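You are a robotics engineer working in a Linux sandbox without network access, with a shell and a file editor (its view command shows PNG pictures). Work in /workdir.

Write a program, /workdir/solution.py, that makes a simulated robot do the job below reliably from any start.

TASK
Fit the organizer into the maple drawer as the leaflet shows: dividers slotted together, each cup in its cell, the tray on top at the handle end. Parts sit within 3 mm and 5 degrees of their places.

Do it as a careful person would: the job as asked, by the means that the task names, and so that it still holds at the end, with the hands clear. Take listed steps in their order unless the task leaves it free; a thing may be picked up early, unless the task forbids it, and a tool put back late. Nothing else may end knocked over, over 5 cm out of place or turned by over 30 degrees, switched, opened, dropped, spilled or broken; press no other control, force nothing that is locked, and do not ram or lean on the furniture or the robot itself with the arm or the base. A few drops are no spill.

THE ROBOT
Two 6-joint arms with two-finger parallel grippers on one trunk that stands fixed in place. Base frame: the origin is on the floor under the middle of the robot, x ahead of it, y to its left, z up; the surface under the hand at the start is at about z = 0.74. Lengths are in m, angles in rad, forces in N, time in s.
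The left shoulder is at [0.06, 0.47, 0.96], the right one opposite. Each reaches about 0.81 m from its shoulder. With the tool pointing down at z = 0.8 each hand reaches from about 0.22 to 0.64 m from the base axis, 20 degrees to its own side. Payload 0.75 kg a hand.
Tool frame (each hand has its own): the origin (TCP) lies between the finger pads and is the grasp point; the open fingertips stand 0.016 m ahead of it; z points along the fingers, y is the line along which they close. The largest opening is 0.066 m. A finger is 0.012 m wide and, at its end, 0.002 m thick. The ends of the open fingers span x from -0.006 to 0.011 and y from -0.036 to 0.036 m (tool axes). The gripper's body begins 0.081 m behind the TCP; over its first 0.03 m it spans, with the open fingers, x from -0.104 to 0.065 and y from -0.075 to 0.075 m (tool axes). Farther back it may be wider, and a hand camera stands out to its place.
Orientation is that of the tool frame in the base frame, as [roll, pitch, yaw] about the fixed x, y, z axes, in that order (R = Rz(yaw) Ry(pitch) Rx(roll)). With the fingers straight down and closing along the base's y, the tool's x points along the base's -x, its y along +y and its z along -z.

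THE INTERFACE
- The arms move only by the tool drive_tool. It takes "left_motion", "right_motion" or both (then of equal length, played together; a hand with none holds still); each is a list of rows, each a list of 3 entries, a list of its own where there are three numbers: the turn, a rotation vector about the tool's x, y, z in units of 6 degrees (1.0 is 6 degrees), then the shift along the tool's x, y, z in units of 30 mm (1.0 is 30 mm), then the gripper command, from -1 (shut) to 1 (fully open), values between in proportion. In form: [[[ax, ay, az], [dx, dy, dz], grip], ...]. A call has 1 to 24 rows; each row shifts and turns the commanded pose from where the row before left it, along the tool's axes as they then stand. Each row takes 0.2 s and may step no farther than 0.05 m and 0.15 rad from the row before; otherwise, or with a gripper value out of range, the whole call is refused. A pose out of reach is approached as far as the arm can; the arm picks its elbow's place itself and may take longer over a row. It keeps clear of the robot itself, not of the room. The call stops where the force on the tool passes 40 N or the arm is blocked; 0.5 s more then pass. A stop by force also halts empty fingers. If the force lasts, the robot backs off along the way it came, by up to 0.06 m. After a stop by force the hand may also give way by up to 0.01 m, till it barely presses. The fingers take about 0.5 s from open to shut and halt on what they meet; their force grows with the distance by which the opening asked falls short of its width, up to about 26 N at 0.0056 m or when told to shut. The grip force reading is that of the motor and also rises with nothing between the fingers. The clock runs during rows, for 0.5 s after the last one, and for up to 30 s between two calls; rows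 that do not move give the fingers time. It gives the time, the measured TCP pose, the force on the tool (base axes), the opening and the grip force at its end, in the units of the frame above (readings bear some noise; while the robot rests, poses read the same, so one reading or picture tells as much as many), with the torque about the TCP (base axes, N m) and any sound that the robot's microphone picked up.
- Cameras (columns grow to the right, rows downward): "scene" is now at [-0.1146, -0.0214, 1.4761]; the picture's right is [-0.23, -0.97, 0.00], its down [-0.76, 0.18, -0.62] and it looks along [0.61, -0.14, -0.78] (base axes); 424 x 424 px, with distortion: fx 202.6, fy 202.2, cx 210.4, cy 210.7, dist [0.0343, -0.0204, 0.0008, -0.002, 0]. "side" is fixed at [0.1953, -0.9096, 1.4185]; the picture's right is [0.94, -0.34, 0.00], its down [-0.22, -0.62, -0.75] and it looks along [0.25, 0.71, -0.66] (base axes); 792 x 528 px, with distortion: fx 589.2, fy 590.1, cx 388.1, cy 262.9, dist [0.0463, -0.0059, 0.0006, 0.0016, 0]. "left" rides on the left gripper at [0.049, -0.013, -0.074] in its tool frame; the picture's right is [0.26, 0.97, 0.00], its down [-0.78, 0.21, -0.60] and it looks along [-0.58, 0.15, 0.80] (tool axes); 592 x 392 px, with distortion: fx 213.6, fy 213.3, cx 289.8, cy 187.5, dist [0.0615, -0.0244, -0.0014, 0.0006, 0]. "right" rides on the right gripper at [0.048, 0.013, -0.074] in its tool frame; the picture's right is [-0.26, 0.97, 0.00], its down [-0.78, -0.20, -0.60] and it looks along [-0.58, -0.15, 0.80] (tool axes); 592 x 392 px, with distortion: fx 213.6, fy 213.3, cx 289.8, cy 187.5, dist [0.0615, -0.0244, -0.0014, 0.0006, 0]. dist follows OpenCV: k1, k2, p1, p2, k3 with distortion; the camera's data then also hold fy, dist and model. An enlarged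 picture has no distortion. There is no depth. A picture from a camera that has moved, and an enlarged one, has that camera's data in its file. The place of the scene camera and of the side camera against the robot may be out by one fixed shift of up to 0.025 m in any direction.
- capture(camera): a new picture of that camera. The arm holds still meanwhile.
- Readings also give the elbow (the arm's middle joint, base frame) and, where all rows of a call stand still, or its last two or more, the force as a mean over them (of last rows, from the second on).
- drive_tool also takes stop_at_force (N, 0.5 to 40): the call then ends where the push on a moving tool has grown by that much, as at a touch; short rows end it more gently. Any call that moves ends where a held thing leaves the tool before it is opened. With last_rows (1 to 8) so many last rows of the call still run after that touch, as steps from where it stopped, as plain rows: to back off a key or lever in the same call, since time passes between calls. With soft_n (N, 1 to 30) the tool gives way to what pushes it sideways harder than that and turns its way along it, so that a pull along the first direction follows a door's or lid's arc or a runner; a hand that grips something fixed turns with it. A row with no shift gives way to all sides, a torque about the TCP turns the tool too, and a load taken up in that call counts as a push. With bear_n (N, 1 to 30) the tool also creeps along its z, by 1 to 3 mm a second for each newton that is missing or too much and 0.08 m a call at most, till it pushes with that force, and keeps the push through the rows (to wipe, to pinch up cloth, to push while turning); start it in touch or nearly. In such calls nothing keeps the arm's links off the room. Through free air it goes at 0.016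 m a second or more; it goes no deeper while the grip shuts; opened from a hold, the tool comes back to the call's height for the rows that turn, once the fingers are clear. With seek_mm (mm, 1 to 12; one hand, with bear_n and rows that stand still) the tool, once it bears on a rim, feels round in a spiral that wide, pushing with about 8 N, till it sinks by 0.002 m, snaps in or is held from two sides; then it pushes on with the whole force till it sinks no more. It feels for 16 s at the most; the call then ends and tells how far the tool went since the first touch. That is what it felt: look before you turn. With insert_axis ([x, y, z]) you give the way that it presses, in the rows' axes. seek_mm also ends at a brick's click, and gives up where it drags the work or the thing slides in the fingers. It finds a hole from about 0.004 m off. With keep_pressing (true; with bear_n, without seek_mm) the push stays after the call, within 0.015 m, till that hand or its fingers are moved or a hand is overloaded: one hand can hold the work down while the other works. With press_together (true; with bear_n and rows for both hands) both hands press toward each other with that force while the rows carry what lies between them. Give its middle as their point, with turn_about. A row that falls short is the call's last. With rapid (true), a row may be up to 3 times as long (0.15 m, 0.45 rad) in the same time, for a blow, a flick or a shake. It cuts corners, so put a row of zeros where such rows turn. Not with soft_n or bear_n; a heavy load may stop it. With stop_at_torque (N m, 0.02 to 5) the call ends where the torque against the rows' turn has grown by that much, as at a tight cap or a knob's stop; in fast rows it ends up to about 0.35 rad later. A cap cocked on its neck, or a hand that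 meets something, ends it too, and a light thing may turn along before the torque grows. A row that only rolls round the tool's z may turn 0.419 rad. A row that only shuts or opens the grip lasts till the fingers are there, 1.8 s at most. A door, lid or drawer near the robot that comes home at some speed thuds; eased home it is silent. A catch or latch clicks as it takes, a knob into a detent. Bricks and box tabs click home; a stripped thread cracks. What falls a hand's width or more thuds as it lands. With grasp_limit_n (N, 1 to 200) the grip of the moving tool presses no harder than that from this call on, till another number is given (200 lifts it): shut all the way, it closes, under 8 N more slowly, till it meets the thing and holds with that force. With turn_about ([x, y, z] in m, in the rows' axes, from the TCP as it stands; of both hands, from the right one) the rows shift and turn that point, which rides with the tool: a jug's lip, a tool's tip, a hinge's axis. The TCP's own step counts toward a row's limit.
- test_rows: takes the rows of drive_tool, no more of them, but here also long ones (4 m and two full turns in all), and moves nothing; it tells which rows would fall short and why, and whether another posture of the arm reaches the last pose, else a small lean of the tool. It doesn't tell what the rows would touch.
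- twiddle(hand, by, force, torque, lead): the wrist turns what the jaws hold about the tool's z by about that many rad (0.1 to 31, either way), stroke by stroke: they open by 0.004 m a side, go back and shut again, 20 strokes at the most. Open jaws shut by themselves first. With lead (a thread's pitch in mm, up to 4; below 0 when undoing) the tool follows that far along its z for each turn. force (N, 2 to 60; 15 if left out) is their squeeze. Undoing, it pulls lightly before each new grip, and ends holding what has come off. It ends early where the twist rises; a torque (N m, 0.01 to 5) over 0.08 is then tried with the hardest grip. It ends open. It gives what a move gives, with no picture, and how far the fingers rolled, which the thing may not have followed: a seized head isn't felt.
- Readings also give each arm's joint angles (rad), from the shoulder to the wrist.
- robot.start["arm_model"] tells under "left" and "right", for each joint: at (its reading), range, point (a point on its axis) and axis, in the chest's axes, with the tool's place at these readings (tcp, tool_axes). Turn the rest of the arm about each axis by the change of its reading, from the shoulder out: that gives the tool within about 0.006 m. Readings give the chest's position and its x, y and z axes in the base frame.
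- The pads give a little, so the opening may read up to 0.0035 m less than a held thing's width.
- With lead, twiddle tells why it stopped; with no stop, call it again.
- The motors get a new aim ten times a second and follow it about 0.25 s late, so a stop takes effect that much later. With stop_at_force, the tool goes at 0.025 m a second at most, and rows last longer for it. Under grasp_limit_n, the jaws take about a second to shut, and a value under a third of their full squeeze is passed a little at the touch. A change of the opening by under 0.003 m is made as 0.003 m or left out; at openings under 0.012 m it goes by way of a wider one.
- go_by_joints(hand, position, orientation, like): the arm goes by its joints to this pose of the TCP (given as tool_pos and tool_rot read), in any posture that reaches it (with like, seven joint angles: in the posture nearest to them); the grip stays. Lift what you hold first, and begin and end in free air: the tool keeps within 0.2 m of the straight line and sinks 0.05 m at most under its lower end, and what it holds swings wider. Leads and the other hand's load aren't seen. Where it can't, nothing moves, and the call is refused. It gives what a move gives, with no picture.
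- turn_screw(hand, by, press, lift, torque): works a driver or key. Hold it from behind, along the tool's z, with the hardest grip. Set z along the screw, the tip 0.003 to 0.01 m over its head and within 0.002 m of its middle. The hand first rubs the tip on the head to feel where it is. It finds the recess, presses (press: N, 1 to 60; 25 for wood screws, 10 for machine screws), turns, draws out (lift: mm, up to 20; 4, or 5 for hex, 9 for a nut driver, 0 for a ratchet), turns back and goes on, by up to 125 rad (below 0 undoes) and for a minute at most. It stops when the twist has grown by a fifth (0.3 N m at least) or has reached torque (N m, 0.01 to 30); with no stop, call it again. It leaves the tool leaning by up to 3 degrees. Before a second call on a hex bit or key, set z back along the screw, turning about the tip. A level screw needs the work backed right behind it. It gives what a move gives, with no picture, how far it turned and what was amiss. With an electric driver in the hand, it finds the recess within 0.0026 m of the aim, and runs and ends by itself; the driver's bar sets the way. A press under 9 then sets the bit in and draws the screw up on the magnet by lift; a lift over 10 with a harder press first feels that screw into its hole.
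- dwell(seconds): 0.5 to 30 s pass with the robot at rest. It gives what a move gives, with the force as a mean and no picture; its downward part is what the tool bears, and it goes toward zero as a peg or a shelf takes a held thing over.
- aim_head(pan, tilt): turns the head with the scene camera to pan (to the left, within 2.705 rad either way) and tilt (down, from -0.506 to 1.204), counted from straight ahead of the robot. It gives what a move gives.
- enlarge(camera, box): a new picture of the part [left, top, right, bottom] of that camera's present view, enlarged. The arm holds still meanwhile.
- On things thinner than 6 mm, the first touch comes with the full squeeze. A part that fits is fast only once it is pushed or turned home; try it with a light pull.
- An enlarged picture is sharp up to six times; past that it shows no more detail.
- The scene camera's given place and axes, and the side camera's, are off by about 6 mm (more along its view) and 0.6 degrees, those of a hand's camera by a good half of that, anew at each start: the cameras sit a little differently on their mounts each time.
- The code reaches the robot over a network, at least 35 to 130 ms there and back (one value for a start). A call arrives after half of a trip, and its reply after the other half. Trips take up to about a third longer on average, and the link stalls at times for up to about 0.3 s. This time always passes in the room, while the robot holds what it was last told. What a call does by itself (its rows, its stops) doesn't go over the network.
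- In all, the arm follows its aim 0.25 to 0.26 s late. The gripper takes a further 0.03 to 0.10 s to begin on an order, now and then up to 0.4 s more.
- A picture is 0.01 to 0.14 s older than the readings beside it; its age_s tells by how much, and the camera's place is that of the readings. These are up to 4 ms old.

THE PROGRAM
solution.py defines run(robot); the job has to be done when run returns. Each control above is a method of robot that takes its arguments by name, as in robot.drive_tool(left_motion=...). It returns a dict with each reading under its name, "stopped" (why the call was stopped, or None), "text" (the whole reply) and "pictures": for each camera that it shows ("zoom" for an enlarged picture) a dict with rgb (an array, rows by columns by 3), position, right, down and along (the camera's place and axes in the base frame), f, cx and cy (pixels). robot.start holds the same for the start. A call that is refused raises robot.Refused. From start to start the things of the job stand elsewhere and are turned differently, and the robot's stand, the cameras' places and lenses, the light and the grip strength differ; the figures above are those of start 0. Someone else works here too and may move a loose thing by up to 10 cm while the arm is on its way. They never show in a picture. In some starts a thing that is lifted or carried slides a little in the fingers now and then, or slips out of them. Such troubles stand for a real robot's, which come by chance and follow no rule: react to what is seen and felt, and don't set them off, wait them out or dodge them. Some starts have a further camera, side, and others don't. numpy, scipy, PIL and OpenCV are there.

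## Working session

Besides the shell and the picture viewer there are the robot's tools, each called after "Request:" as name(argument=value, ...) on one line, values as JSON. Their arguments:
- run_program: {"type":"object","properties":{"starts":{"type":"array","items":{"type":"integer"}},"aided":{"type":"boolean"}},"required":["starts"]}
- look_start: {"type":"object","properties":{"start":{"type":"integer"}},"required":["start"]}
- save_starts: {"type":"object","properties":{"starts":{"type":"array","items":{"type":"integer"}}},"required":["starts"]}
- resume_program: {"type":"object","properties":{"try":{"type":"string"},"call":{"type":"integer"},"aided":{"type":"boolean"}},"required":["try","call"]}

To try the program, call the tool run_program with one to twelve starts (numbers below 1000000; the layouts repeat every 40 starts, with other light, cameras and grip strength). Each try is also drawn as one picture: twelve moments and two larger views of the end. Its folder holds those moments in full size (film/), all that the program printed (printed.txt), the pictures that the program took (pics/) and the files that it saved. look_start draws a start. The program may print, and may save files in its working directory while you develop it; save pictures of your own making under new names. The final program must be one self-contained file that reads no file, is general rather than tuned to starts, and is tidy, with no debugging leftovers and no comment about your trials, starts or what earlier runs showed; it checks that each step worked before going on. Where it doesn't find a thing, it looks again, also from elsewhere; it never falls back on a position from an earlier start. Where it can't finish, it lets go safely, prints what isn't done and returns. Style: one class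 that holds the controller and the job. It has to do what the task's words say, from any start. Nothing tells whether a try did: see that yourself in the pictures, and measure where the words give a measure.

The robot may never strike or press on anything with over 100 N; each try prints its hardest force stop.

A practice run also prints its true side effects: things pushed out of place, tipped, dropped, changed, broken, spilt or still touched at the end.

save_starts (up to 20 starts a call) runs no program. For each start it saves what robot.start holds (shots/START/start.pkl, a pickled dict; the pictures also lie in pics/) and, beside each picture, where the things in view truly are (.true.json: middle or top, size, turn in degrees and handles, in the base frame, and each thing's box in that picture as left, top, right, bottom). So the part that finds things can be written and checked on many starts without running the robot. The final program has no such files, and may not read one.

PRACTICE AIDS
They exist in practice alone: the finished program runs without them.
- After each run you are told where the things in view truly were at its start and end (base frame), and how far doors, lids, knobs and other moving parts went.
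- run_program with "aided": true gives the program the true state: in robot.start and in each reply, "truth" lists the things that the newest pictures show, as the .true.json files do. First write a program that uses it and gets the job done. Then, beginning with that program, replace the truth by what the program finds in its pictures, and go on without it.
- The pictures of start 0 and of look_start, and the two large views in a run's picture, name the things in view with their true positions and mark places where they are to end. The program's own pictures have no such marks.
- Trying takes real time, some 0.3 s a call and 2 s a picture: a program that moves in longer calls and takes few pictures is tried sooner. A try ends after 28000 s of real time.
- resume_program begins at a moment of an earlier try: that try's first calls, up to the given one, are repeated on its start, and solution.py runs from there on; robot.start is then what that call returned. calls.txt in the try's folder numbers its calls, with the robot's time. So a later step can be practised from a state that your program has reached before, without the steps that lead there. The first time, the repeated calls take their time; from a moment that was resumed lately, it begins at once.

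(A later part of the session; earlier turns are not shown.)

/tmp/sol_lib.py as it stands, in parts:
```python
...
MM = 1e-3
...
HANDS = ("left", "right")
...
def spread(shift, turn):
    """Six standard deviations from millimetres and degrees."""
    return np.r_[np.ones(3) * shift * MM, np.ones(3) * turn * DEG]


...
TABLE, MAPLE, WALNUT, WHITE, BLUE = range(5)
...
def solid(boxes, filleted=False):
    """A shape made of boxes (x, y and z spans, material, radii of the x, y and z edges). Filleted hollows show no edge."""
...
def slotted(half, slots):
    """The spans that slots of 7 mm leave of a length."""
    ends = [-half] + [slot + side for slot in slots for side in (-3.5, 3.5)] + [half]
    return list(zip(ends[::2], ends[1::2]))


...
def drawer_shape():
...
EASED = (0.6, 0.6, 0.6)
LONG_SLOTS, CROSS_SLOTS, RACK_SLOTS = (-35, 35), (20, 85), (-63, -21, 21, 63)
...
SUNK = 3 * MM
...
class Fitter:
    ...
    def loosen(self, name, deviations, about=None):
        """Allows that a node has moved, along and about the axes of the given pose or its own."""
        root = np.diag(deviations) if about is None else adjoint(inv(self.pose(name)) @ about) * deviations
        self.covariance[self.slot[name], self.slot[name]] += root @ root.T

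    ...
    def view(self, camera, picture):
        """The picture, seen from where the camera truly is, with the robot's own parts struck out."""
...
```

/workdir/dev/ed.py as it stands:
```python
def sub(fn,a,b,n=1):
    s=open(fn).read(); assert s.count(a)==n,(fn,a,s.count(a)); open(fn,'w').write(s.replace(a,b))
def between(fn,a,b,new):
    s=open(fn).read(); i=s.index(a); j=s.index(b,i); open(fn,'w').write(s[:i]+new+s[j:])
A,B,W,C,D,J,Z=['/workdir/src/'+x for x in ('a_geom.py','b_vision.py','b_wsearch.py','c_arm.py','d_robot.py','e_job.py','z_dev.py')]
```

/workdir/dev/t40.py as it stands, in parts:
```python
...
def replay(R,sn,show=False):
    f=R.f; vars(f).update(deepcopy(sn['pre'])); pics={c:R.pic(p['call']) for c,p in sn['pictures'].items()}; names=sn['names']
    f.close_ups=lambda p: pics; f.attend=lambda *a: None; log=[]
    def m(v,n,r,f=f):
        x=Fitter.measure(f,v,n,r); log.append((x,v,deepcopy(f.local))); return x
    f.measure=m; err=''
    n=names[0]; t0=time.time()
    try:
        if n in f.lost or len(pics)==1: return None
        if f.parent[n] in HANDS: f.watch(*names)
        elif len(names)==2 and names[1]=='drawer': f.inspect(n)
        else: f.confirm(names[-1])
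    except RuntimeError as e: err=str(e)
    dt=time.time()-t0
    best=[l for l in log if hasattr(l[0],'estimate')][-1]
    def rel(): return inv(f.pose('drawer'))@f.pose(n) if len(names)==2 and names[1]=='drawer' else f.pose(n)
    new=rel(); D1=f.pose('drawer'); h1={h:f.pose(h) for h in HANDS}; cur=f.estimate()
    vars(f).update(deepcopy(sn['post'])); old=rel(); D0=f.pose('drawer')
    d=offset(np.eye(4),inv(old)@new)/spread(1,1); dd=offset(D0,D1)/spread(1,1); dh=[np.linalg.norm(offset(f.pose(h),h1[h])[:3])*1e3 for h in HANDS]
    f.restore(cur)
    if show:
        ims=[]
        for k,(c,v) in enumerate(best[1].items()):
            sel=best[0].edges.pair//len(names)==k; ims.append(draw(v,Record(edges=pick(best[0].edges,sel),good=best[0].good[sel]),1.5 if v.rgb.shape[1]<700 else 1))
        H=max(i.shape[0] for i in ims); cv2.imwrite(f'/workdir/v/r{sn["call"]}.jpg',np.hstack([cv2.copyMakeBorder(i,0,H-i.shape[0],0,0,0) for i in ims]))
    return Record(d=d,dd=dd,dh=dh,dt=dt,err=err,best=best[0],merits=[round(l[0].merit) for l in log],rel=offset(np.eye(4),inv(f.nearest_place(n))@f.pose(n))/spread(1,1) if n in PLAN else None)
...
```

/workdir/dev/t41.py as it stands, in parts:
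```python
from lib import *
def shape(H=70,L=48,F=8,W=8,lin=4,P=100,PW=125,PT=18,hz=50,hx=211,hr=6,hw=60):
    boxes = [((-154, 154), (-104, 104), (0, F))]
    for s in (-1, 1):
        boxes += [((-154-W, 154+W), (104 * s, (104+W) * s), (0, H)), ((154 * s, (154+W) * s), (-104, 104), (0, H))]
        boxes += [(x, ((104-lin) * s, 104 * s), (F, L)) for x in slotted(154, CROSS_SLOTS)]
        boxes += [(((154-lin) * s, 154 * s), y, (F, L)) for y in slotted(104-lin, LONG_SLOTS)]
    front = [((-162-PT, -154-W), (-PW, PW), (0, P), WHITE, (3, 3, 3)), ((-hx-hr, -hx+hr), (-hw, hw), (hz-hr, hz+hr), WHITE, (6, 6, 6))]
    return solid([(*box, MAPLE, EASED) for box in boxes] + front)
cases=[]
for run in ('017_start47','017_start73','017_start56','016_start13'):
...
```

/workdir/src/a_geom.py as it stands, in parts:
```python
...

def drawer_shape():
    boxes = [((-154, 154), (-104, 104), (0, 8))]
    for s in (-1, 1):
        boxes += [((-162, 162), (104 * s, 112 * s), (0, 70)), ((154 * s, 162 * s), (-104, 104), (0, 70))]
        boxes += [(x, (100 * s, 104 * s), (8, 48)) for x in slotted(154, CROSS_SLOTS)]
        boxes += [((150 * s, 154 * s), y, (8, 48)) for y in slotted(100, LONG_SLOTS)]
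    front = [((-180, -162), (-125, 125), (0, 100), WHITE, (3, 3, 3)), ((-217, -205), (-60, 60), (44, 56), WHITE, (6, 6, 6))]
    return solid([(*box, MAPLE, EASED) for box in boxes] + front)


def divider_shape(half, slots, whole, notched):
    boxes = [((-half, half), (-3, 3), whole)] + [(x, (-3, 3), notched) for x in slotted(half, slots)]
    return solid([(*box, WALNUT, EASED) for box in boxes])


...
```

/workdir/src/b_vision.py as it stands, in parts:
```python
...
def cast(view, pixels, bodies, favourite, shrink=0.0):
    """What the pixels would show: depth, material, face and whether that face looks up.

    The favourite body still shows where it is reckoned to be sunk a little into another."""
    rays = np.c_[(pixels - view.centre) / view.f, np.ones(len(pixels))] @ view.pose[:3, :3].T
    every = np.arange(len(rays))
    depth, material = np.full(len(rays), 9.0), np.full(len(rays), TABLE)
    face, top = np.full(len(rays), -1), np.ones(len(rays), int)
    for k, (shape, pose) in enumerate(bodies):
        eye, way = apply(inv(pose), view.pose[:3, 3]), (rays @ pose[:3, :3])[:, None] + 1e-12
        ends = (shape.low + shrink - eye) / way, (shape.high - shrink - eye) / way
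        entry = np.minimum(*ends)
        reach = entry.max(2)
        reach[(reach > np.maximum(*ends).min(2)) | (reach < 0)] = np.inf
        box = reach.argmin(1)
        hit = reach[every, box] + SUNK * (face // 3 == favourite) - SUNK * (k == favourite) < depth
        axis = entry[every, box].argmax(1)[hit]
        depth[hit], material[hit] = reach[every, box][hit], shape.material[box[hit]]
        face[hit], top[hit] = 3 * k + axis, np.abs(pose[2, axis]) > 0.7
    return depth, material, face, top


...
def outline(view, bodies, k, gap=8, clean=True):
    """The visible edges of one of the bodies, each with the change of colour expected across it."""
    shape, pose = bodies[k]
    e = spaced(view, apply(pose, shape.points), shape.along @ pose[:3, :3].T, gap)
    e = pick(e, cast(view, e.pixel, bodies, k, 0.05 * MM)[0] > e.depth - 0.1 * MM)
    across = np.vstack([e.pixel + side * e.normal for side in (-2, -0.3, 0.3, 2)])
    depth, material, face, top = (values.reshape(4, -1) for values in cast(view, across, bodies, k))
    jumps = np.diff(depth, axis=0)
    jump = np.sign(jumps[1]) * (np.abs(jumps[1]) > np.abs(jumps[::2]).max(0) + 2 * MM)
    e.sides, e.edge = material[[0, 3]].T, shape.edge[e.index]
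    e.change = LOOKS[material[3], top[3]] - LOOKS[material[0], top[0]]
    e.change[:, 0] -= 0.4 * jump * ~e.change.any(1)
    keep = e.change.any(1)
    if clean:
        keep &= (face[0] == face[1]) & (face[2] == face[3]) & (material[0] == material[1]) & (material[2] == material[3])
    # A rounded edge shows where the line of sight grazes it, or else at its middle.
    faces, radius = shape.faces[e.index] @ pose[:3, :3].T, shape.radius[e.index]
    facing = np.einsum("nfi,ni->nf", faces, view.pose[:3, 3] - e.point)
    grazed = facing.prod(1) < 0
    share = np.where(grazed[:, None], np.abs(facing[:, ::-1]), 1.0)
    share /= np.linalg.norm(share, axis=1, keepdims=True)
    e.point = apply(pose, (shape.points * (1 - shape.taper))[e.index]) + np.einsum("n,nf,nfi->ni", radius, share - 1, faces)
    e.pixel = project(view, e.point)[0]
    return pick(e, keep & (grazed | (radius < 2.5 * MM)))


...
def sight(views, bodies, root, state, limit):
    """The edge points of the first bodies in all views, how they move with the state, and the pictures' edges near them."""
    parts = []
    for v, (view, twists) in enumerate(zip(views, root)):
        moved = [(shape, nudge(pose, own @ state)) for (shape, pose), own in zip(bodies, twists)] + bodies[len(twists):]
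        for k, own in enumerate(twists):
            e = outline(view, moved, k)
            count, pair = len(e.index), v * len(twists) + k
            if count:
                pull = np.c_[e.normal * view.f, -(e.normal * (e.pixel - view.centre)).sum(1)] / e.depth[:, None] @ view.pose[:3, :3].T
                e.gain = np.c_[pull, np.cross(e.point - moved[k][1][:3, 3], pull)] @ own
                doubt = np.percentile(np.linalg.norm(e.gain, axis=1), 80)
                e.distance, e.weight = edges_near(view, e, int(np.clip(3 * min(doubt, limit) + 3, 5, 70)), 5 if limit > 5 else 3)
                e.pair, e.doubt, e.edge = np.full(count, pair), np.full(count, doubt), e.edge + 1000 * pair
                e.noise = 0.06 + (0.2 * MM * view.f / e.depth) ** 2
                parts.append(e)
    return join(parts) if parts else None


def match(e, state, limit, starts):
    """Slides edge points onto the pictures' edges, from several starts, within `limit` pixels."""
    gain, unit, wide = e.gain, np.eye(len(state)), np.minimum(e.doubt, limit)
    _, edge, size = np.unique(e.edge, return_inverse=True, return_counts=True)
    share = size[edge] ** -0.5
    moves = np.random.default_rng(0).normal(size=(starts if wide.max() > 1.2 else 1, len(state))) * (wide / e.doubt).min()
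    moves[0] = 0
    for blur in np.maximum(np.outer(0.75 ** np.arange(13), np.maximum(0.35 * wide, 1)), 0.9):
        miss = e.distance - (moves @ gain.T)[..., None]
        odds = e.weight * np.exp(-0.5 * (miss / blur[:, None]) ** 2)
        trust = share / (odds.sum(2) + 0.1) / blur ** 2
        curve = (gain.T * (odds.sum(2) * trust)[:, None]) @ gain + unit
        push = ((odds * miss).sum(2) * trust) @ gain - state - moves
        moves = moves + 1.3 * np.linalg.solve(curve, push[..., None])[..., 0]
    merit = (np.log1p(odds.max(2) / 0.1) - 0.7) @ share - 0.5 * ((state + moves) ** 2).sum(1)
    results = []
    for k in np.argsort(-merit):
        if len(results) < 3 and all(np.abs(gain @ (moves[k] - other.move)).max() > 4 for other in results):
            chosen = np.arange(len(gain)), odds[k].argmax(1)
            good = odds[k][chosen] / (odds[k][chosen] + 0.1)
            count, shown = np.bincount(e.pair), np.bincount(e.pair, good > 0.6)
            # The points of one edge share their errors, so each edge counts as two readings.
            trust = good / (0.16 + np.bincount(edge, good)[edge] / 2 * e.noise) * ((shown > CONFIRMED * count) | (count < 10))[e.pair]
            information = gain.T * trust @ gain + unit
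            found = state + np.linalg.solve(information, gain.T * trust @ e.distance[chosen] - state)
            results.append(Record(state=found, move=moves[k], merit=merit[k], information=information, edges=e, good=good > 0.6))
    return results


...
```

```bash
cd /workdir/dev && python - <<'EOF'
s=open('t41.py').read()
s=s[:s.index('def shape')]+'''def shape(H=72,L=48,F=8,W=8,lin=4.5,P=100,PW=125,PT=18,hz=50,hx=211,hr=6,hw=60,X=154,Y=104,sw=3.5,e=.6,pr=3,B=0,PB=0):
    sl=lambda half,slots:(lambda ends:list(zip(ends[::2],ends[1::2])))([-half]+[s+d for s in slots for d in (-sw,sw)]+[half])
    boxes = [((-X, X), (-Y, Y), (B, F))]
    for s in (-1, 1):
        boxes += [((-X-W, X+W), (Y * s, (Y+W) * s), (B, H)), ((X * s, (X+W) * s), (-Y, Y), (B, H))]
        boxes += [(x, ((Y-lin) * s, Y * s), (F, L)) for x in sl(X, CROSS_SLOTS)]
        boxes += [(((X-lin) * s, X * s), y, (F, L)) for y in sl(Y-lin, LONG_SLOTS)]
    front = [((-162-PT, -X-W), (-PW, PW), (PB, P), WHITE, (pr,)*3), ((-hx-hr, -hx+hr), (-hw, hw), (hz-hr, hz+hr), WHITE, (6, 6, 6))]
    return solid([(*box, MAPLE, (e,)*3) for box in boxes] + front)
'''+s[s.index('cases=[]'):]
open('t41.py','w').write(s)
EOF
export OMP_NUM_THREADS=1; python t41.py "dict(H=(71,71.5,72.5),L=(47.5,48.5),F=(7.5,8.5),X=(153.5,154.5,155),Y=(103.5,104.5,105),sw=(3.2,3.8),e=(.2,1),B=(-1,1))" & python t41.py "dict(W=(7.5,8.5),lin=(4,5),P=(99,101),PW=(124,126),PT=(17,19),hz=(49,51,52),hx=(209,213),hr=(5,),hw=(58,62),pr=(2,4),PB=(-1,1,2))"; wait
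```

```text
14 4549.938229443307
W {7.5: -75, 8.5: -148}
14 4549.938229443307
H {71: 118, 71.5: 139, 72.5: -209}
lin {4: 33, 5: -196}
L {47.5: -106, 48.5: -27}
P {99: -52, 101: -34}
F {7.5: -102, 8.5: 29}
PW {124: -64, 126: -57}
X {153.5: -8, 154.5: -68, 155: -243}
PT {17: -137, 19: 26}
hz {49: -39, 51: 19, 52: 22}
Y {103.5: -155, 104.5: -14, 105: -202}
hx {209: -54, 213: -107}
sw {3.2: -45, 3.8: 16}
hr {5: -76}
e {0.2: -61, 1: 4}
hw {58: -13, 62: 9}
B {-1: -27, 1: 26}
pr {2: 79, 4: -59}
PB {-1: 24, 1: 0, 2: -66}
```

```bash
cd /workdir/dev && sed -i 's/def shape(H=72,L=48,F=8,W=8,lin=4.5,P=100,PW=125,PT=18,hz=50,hx=211,hr=6,hw=60,X=154,Y=104,sw=3.5,e=.6,pr=3/def shape(H=71.2,L=48,F=8,W=8,lin=4.2,P=100,PW=125,PT=18.5,hz=51.5,hx=211,hr=6,hw=60,X=154,Y=104,sw=3.5,e=.6,pr=2/' t41.py; export OMP_NUM_THREADS=1; python t41.py "dict(H=(70.7,71.7),L=(47.6,48.4),F=(7.6,8.4),X=(153.7,154.3),Y=(103.7,104.3),e=(1,))" & python t41.py "dict(W=(7.7,8.3),lin=(3.9,4.5),P=(99.5,100.5),PT=(18,19),hz=(50,53),pr=(1,1.5,2.4))"; wait
```

```text
14 4794.866466182542
H {70.7: -142, 71.7: 3}
14 4794.866466182542
W {7.7: -88, 8.3: -2}
L {47.6: 3, 48.4: -89}
lin {3.9: -100, 4.5: -31}
P {99.5: 28, 100.5: -67}
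F {7.6: -15, 8.4: -14}
PT {18: -44, 19: 10}
X {153.7: 49, 154.3: -66}
hz {50: -24, 53: -35}
Y {103.7: -24, 104.3: -5}
e {1: -51}
pr {1: -94, 1.5: -14, 2.4: 16}
```

```bash
cd /workdir/dev && python - <<'EOF'
from ed import *
between(A,'def drawer_shape','def divider_shape','''def drawer_shape():
    boxes = [((-154, 154), (-104, 104), (0, 8))]
    for s in (-1, 1):
        boxes += [((-162, 162), (104 * s, 112 * s), (0, 71.5)), ((154 * s, 162 * s), (-104, 104), (0, 71.5))]
        boxes += [(x, (99.8 * s, 104 * s), (8, 48)) for x in slotted(154, CROSS_SLOTS)]
        boxes += [((149.8 * s, 154 * s), y, (8, 48)) for y in slotted(99.8, LONG_SLOTS)]
    front = [((-180.5, -162), (-125, 125), (0, 100), WHITE, (2.2, 2.2, 2.2)), ((-217, -205), (-60, 60), (45.5, 57.5), WHITE, (6, 6, 6))]
    return solid([(*box, MAPLE, EASED) for box in boxes] + front)


''')
sub(B,'''                e.noise = 0.06 + (0.2 * MM * view.f / e.depth) ** 2
''','''                e.noise = (0.2 * MM * view.f / e.depth) ** 2
''')
sub(B,'''np.maximum(0.35 * wide, 1)), 0.9):''','''np.maximum(0.35 * wide, 1)), np.sqrt(0.8 + e.noise)):''')
sub(B,'''/ 2 * e.noise)''','''/ 2 * (0.06 + e.noise))''')
EOF
export OMP_NUM_THREADS=1; python t40.py 017_start73 > /tmp/a.txt 2>&1 & python t40.py 016_start13 > /tmp/b.txt 2>&1; wait; cut -c1-210 /tmp/a.txt /tmp/b.txt | awk 'NR%2==0 || /looks/ || /isn|other/' | head -60
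```

```text
267 sld+1 5.8s [592, 605, 622] sh 96/91/97 96/87/97 d[0.2 -0.1 0.6 0.1 -0.1 -0.1] D[-0.1 0.1 0.0] h[0.5 1.7]  rel[-0.5 0.2 -0.1 -0.2 0.0 0.0]
348 fcd+1 3.1s [259, 271] sh 0/62/90 90/80/90 d[-0.4 -0.9 1.1 1.0 0.2 0.2] D[-0.4 -0.3 0.0] h[0.7 2.4]  rel[0.1 3.4 11.2 5.1 0.5 0.0]
360 fcd+1 7.1s [512, 548, 529] sh 86/95/94 96/85/96 d[9.0 -1.2 0.5 -1.3 -0.2 0.0] D[-0.1 0.1 0.1] h[0.9 2.4]  rel[3.0 -0.2 -0.3 0.1 0.0 -0.2]
435 scd+1 2.4s [313, 307] sh 17/69/66 92/81/95 d[2.6 -0.8 0.8 0.1 -0.2 -0.0] D[-0.4 -0.1 0.0] h[0.5 0.9]  rel[0.5 -0.3 31.3 0.3 0.6 0.1]
447 scd+1 1.7s [264, 266] sh 25/60/88 89/78/91 d[-1.8 -0.1 0.3 -0.0 0.1 -0.1] D[-0.4 -0.0 0.1] h[0.3 0.4]  rel[0.9 0.4 3.0 -0.0 -0.2 0.1]
490 wc+1 4.9s [360, 361, 376, 382] sh 65/76/83 93/84/96 d[0.4 0.6 1.1 0.3 -0.7 -0.2] D[-0.6 -0.1 0.0] h[3.7 1.2]  rel[0.7 -1.3 48.2 0.4 -0.7 -0.0]
513 wc+1 5.2s [461, 463, 481] sh 86/100/94 96/83/97 d[-0.3 -0.2 0.5 -0.3 0.2 0.2] D[-0.2 0.0 0.0] h[0.7 2.1]  rel[1.7 -1.9 -0.9 -0.3 0.5 0.6]
593 bc+1 5.0s [481, 477, 492] sh 81/78/95 94/83/97 d[0.8 0.1 0.7 0.2 -0.4 0.8] D[-0.3 0.1 0.0] h[0.6 2.0]  rel[2.4 2.3 -0.9 0.5 -0.4 1.3]
626 bc+1 3.3s [344, 355] sh 86/50/72 93/82/87 d[-1.1 -3.7 1.4 -3.4 1.1 -0.5] D[-0.4 0.0 0.0] h[0.5 0.7]  rel[-2.8 -3.5 29.5 -3.6 1.8 -0.9]
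703 fcd+1 3.1s [413, 410, 427] sh 100/100/92 96/83/95 d[3.7 -1.3 0.5 -1.2 0.5 -1.0] D[-0.2 0.0 0.0] h[0.8 1.6]  rel[3.4 -1.3 -0.5 -1.2 0.6 -1.1]
looks 112 time 266
267 sld+1 5.5s [556, 558, 587] sh 95/95/95 96/84/91 d[-0.4 -0.2 0.4 -0.2 -0.2 -0.1] D[0.0 0.2 0.0] h[0.4 2.1]  rel[0.2 -0.4 -0.1 0.0 0.2 0.2]
346 fcd+1 2.9s [255, 273] sh 0/56/70 89/80/92 d[-1.3 -0.7 -1.1 -0.1 1.4 -0.3] D[-0.4 -0.1 0.0] h[0.9 0.9]  rel[-0.6 3.7 10.0 5.3 0.4 0.1]
358 fcd+1 6.3s [488, 509, 511] sh 84/90/93 96/85/92 d[-1.0 3.3 0.6 5.0 -0.1 -0.1] D[-0.2 0.2 0.0] h[0.6 2.2]  rel[-1.0 3.3 -0.2 5.1 0.1 -0.2]
423 scd+1 3.5s [266, 292] sh 30/73/73 93/80/92 d[-1.4 3.3 -0.8 5.7 0.6 -0.6] D[-0.5 -0.2 0.0] h[1.4 0.5]  rel[-3.3 3.2 28.2 5.1 0.5 -0.2]
431 scd+1 2.7s [260, 267] sh 0/60/64 92/77/92 d[-1.4 -2.1 2.2 -3.6 -1.8 -0.2] D[-0.3 0.0 0.0] h[0.7 0.3]  rel[-0.9 0.5 11.7 0.3 0.0 0.2]
468 wc+1 2.7s [453, 453] sh 73/90/86 97/85/84 d[0.7 -1.5 0.9 -1.7 -0.2 0.1] D[-0.0 -0.1 0.0] h[1.1 1.0]  rel[1.4 0.1 117.4 0.4 -0.8 0.5]
498 wc+1 5.1s [446, 446, 465] sh 89/100/93 96/82/92 d[-0.3 -0.4 0.1 0.1 -0.2 -0.7] D[-0.2 0.1 0.0] h[0.7 2.1]  rel[-2.3 -2.6 -1.0 -0.3 -0.0 -0.1]
542 wc+1 1.7s [293, 288] sh 67/100/68 92/77/93 d[0.6 -0.9 1.0 -0.4 -0.1 0.6] D[-0.4 0.1 -0.0] h[0.2 1.7]  rel[-0.9 -1.0 1.5 -0.4 -0.1 0.7]
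574 bc+1 1.8s [400, 397] sh 82/92/82 93/81/92 d[1.4 -0.2 0.3 0.1 -1.4 -0.1] D[-0.1 0.0 0.0] h[0.9 0.6]  rel[0.5 0.6 119.1 1.0 -0.5 -0.2]
603 bc+1 4.4s [461, 457, 471] sh 75/92/92 96/79/91 d[0.6 0.9 0.4 0.3 -0.3 -0.0] D[-0.3 0.1 0.0] h[0.7 1.9]  rel[0.1 2.8 -0.9 0.2 -0.3 1.0]
636 t+1 1.5s [220, 229] sh 67/86/81 89/76/96 d[-0.6 -0.2 0.4 -0.3 -1.3 -0.1] D[-0.5 -0.0 -0.0] h[0.7 2.0]  rel[-1.6 -0.5 6.4 -0.1 -1.0 0.4]
657 wc+1 3.0s [376, 373, 387] sh 70/75/90 97/80/88 d[-0.4 -0.6 -0.1 -0.2 -0.1 -1.8] D[-0.1 0.0 0.0] h[0.6 1.0]  rel[-1.9 -1.3 -1.4 -0.2 0.5 -0.9]
looks 107 time 239
```

```bash
cd /workdir/dev && export OMP_NUM_THREADS=1; python t40.py 016_start13 346 358 | cut -c1-200; python t40.py 017_start73 360 | cut -c1-200; cd ..; python - <<'EOF'
import cv2,numpy as np
ims=[cv2.imread(f'v/r{n}.jpg') for n in (346,358,360)]
W=max(i.shape[1] for i in ims); cv2.imwrite('v/m.png',cv2.resize(np.vstack([cv2.copyMakeBorder(i,0,0,0,W-i.shape[1],0) for i in ims]),None,fx=.83,fy=.83,interpolation=cv2.INTER_AREA))
EOF
```

```text
346 fcd+1 1.8s [255, 273] sh 0/56/70 89/80/92 d[-1.3 -0.7 -1.1 -0.1 1.4 -0.3] D[-0.4 -0.1 0.0] h[0.9 0.9]  rel[-0.6 3.7 10.0 5.3 0.4 0.1]
358 fcd+1 3.9s [488, 509, 511] sh 84/90/93 96/85/92 d[-1.0 3.3 0.6 5.0 -0.1 -0.1] D[-0.2 0.2 0.0] h[0.6 2.2]  rel[-1.0 3.3 -0.2 5.1 0.1 -0.2]
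looks 2 time 6
360 fcd+1 4.3s [512, 548, 529] sh 86/95/94 96/85/96 d[9.0 -1.2 0.5 -1.3 -0.2 0.0] D[-0.1 0.1 0.1] h[0.9 2.4]  rel[3.0 -0.2 -0.3 0.1 0.0 -0.2]
looks 1 time 4
```

View /workdir/v/m.png

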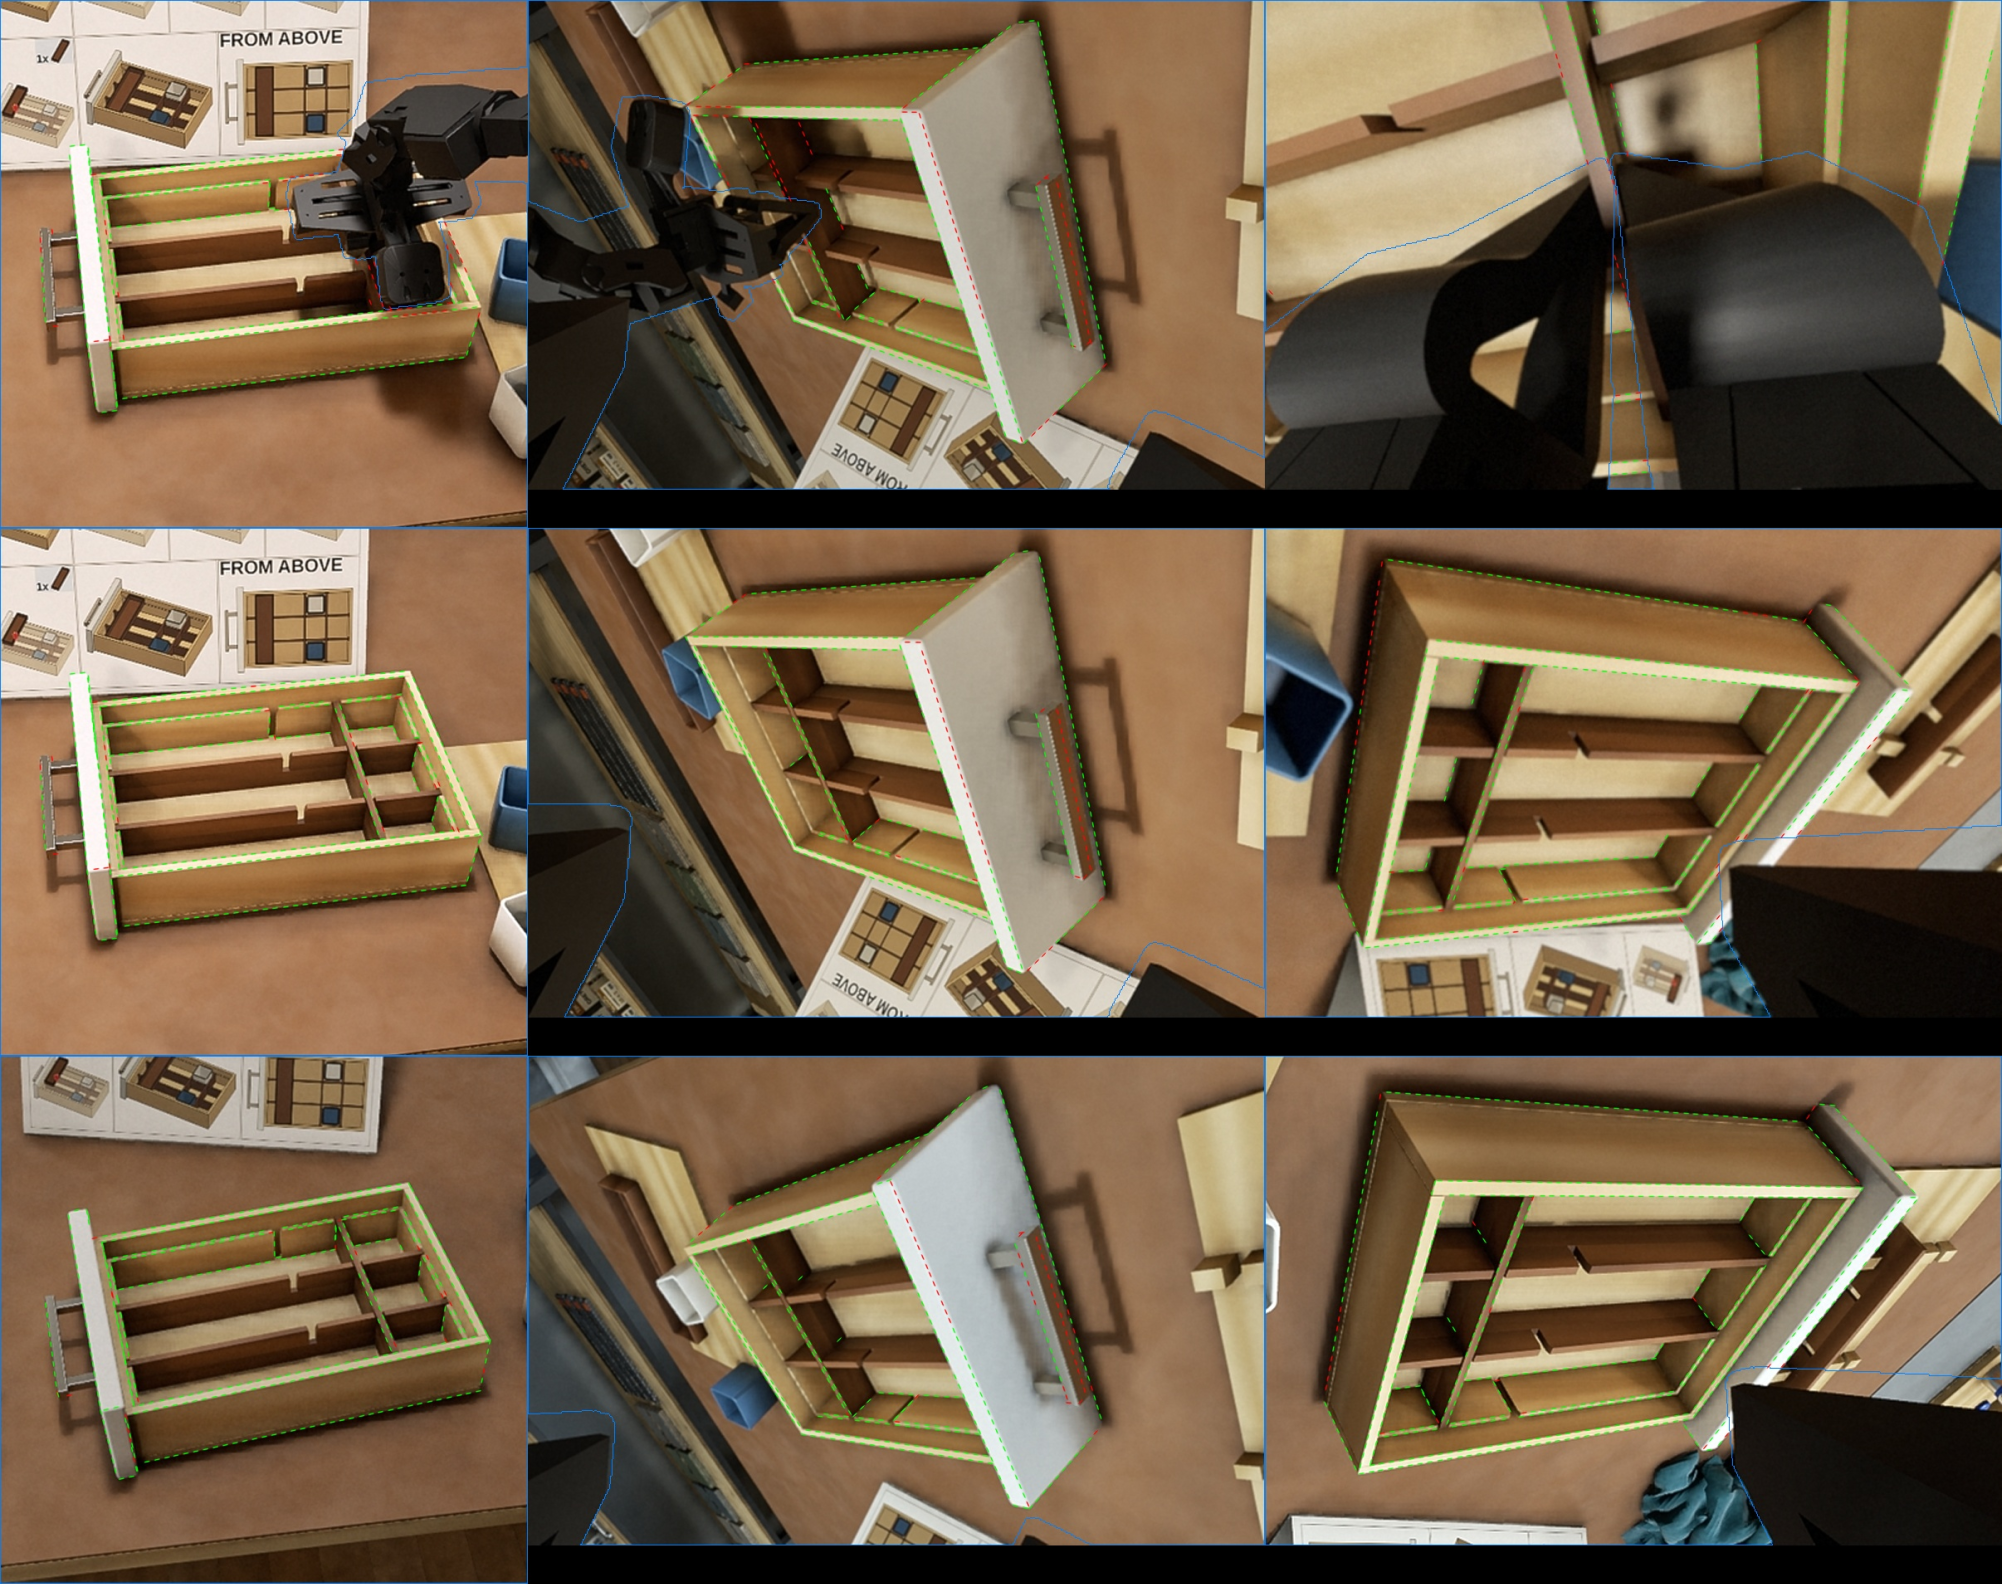

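```bash
cd /workdir/dev && python - <<'EOF'
from ed import *
sub(B,'''        hit = reach[every, box] + SUNK * (face // 3 == favourite) - SUNK * (k == favourite) < depth
''','''        reach = reach[every, box] + SUNK * (k != favourite)
        hit = reach < depth
''')
sub(B,'''reach[every, box][hit], shape''','''reach[hit], shape''')
sub(B,'''.max(0) + 2 * MM)''','''.max(0) + SUNK + MM)''')
s=open('t40.py').read()
s=s.replace("    f.measure=m; err=''","    f.measure=m; err=''\n    for h in HANDS: f.loosen(h,spread(1,.2))\n    f.loosen('drawer',spread(.6,.05))")
open('t40.py','w').write(s)
EOF
export OMP_NUM_THREADS=1; python t40.py 016_start13 346 358 423 431 | cut -c1-200 & python t40.py 017_start73 348 360 703 | cut -c1-200; wait
```

```text
346 fcd+1 2.0s [284, 282] sh 8/58/54 90/87/90 d[-0.0 -4.9 0.6 -6.3 0.8 -0.2] D[0.1 -0.2 0.0] h[2.3 0.5]  rel[0.7 -0.6 11.3 -0.9 -0.2 0.1]
358 fcd+1 4.4s [523, 534, 547] sh 87/94/89 96/93/92 d[2.7 1.9 -0.0 2.9 -0.5 0.2] D[0.4 -0.1 0.0] h[2.4 1.4]  rel[2.8 1.9 -0.8 3.0 -0.3 0.1]
423 scd+1 2.6s [295, 320] sh 20/73/79 93/88/86 d[0.3 2.4 0.2 5.8 0.2 -0.7] D[0.5 -0.3 0.1] h[2.8 1.8]  rel[-1.6 2.3 29.3 5.1 0.2 -0.3]
431 scd+1 1.7s [274, 284] sh 0/61/75 94/88/89 d[1.0 -0.6 2.8 0.3 -1.7 0.1] D[0.3 -0.1 0.0] h[2.8 1.5]  rel[1.5 2.0 12.3 4.2 0.1 0.4]
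looks 4 time 11
348 fcd+1 2.0s [280, 292] sh 0/56/96 93/85/89 d[0.8 -1.2 2.1 1.1 -0.1 0.3] D[0.3 -0.2 0.0] h[1.9 2.3]  rel[1.4 2.9 12.1 5.1 0.3 0.1]
360 fcd+1 3.2s [564, 566, 559] sh 93/94/94 96/90/96 d[6.0 -0.8 0.5 -0.9 -0.4 0.1] D[0.5 -0.0 0.0] h[1.9 1.4]  rel[-0.0 0.2 -0.2 0.4 -0.2 -0.1]
703 fcd+1 3.2s [442, 437, 446] sh 100/86/89 95/87/97 d[-0.0 0.2 0.8 0.5 -0.3 -0.0] D[0.3 -0.1 0.0] h[1.8 1.2]  rel[-0.3 0.2 -0.1 0.6 -0.2 -0.1]
703 scd+1 3.2s [453, 456, 455] sh 88/90/94 95/87/97 d[0.2 -0.2 1.0 -0.2 -0.1 0.0] D[0.3 -0.1 0.0] h[1.8 1.3]  rel[0.1 -0.3 0.1 0.3 0.1 0.1]
703 wc+1 3.2s [440, 442, 443] sh 71/100/97 95/88/97 d[-0.3 -0.2 0.7 -0.3 0.1 -0.1] D[0.3 -0.1 0.0] h[1.8 1.3]  rel[1.1 -1.5 -0.6 -0.2 0.3 0.1]
703 bc+1 3.5s [454, 454, 459] sh 68/77/98 94/88/97 d[1.1 0.0 1.0 0.1 -0.5 0.6] D[0.4 -0.1 0.0] h[1.8 1.4]  rel[2.3 1.5 -0.3 0.5 -0.4 1.1]
703 t+1 3.4s [494, 496, 503] sh 72/86/82 95/88/97 d[0.4 -0.2 0.9 0.1 0.3 -0.3] D[0.3 -0.1 0.1] h[1.7 1.3]  rel[0.4 1.0 -0.1 -0.0 -0.0 0.1]
looks 7 time 22
```

```bash
cd /workdir; python - <<'EOF'
import cv2,numpy as np
ims=[cv2.imread(f'v/r{n}.jpg') for n in (423,348)]
W=max(i.shape[1] for i in ims); cv2.imwrite('v/m.png',np.vstack([cv2.copyMakeBorder(i,0,0,0,W-i.shape[1],0) for i in ims])[:600*2+80,636:])
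EOF
```

```text
(no output)
```

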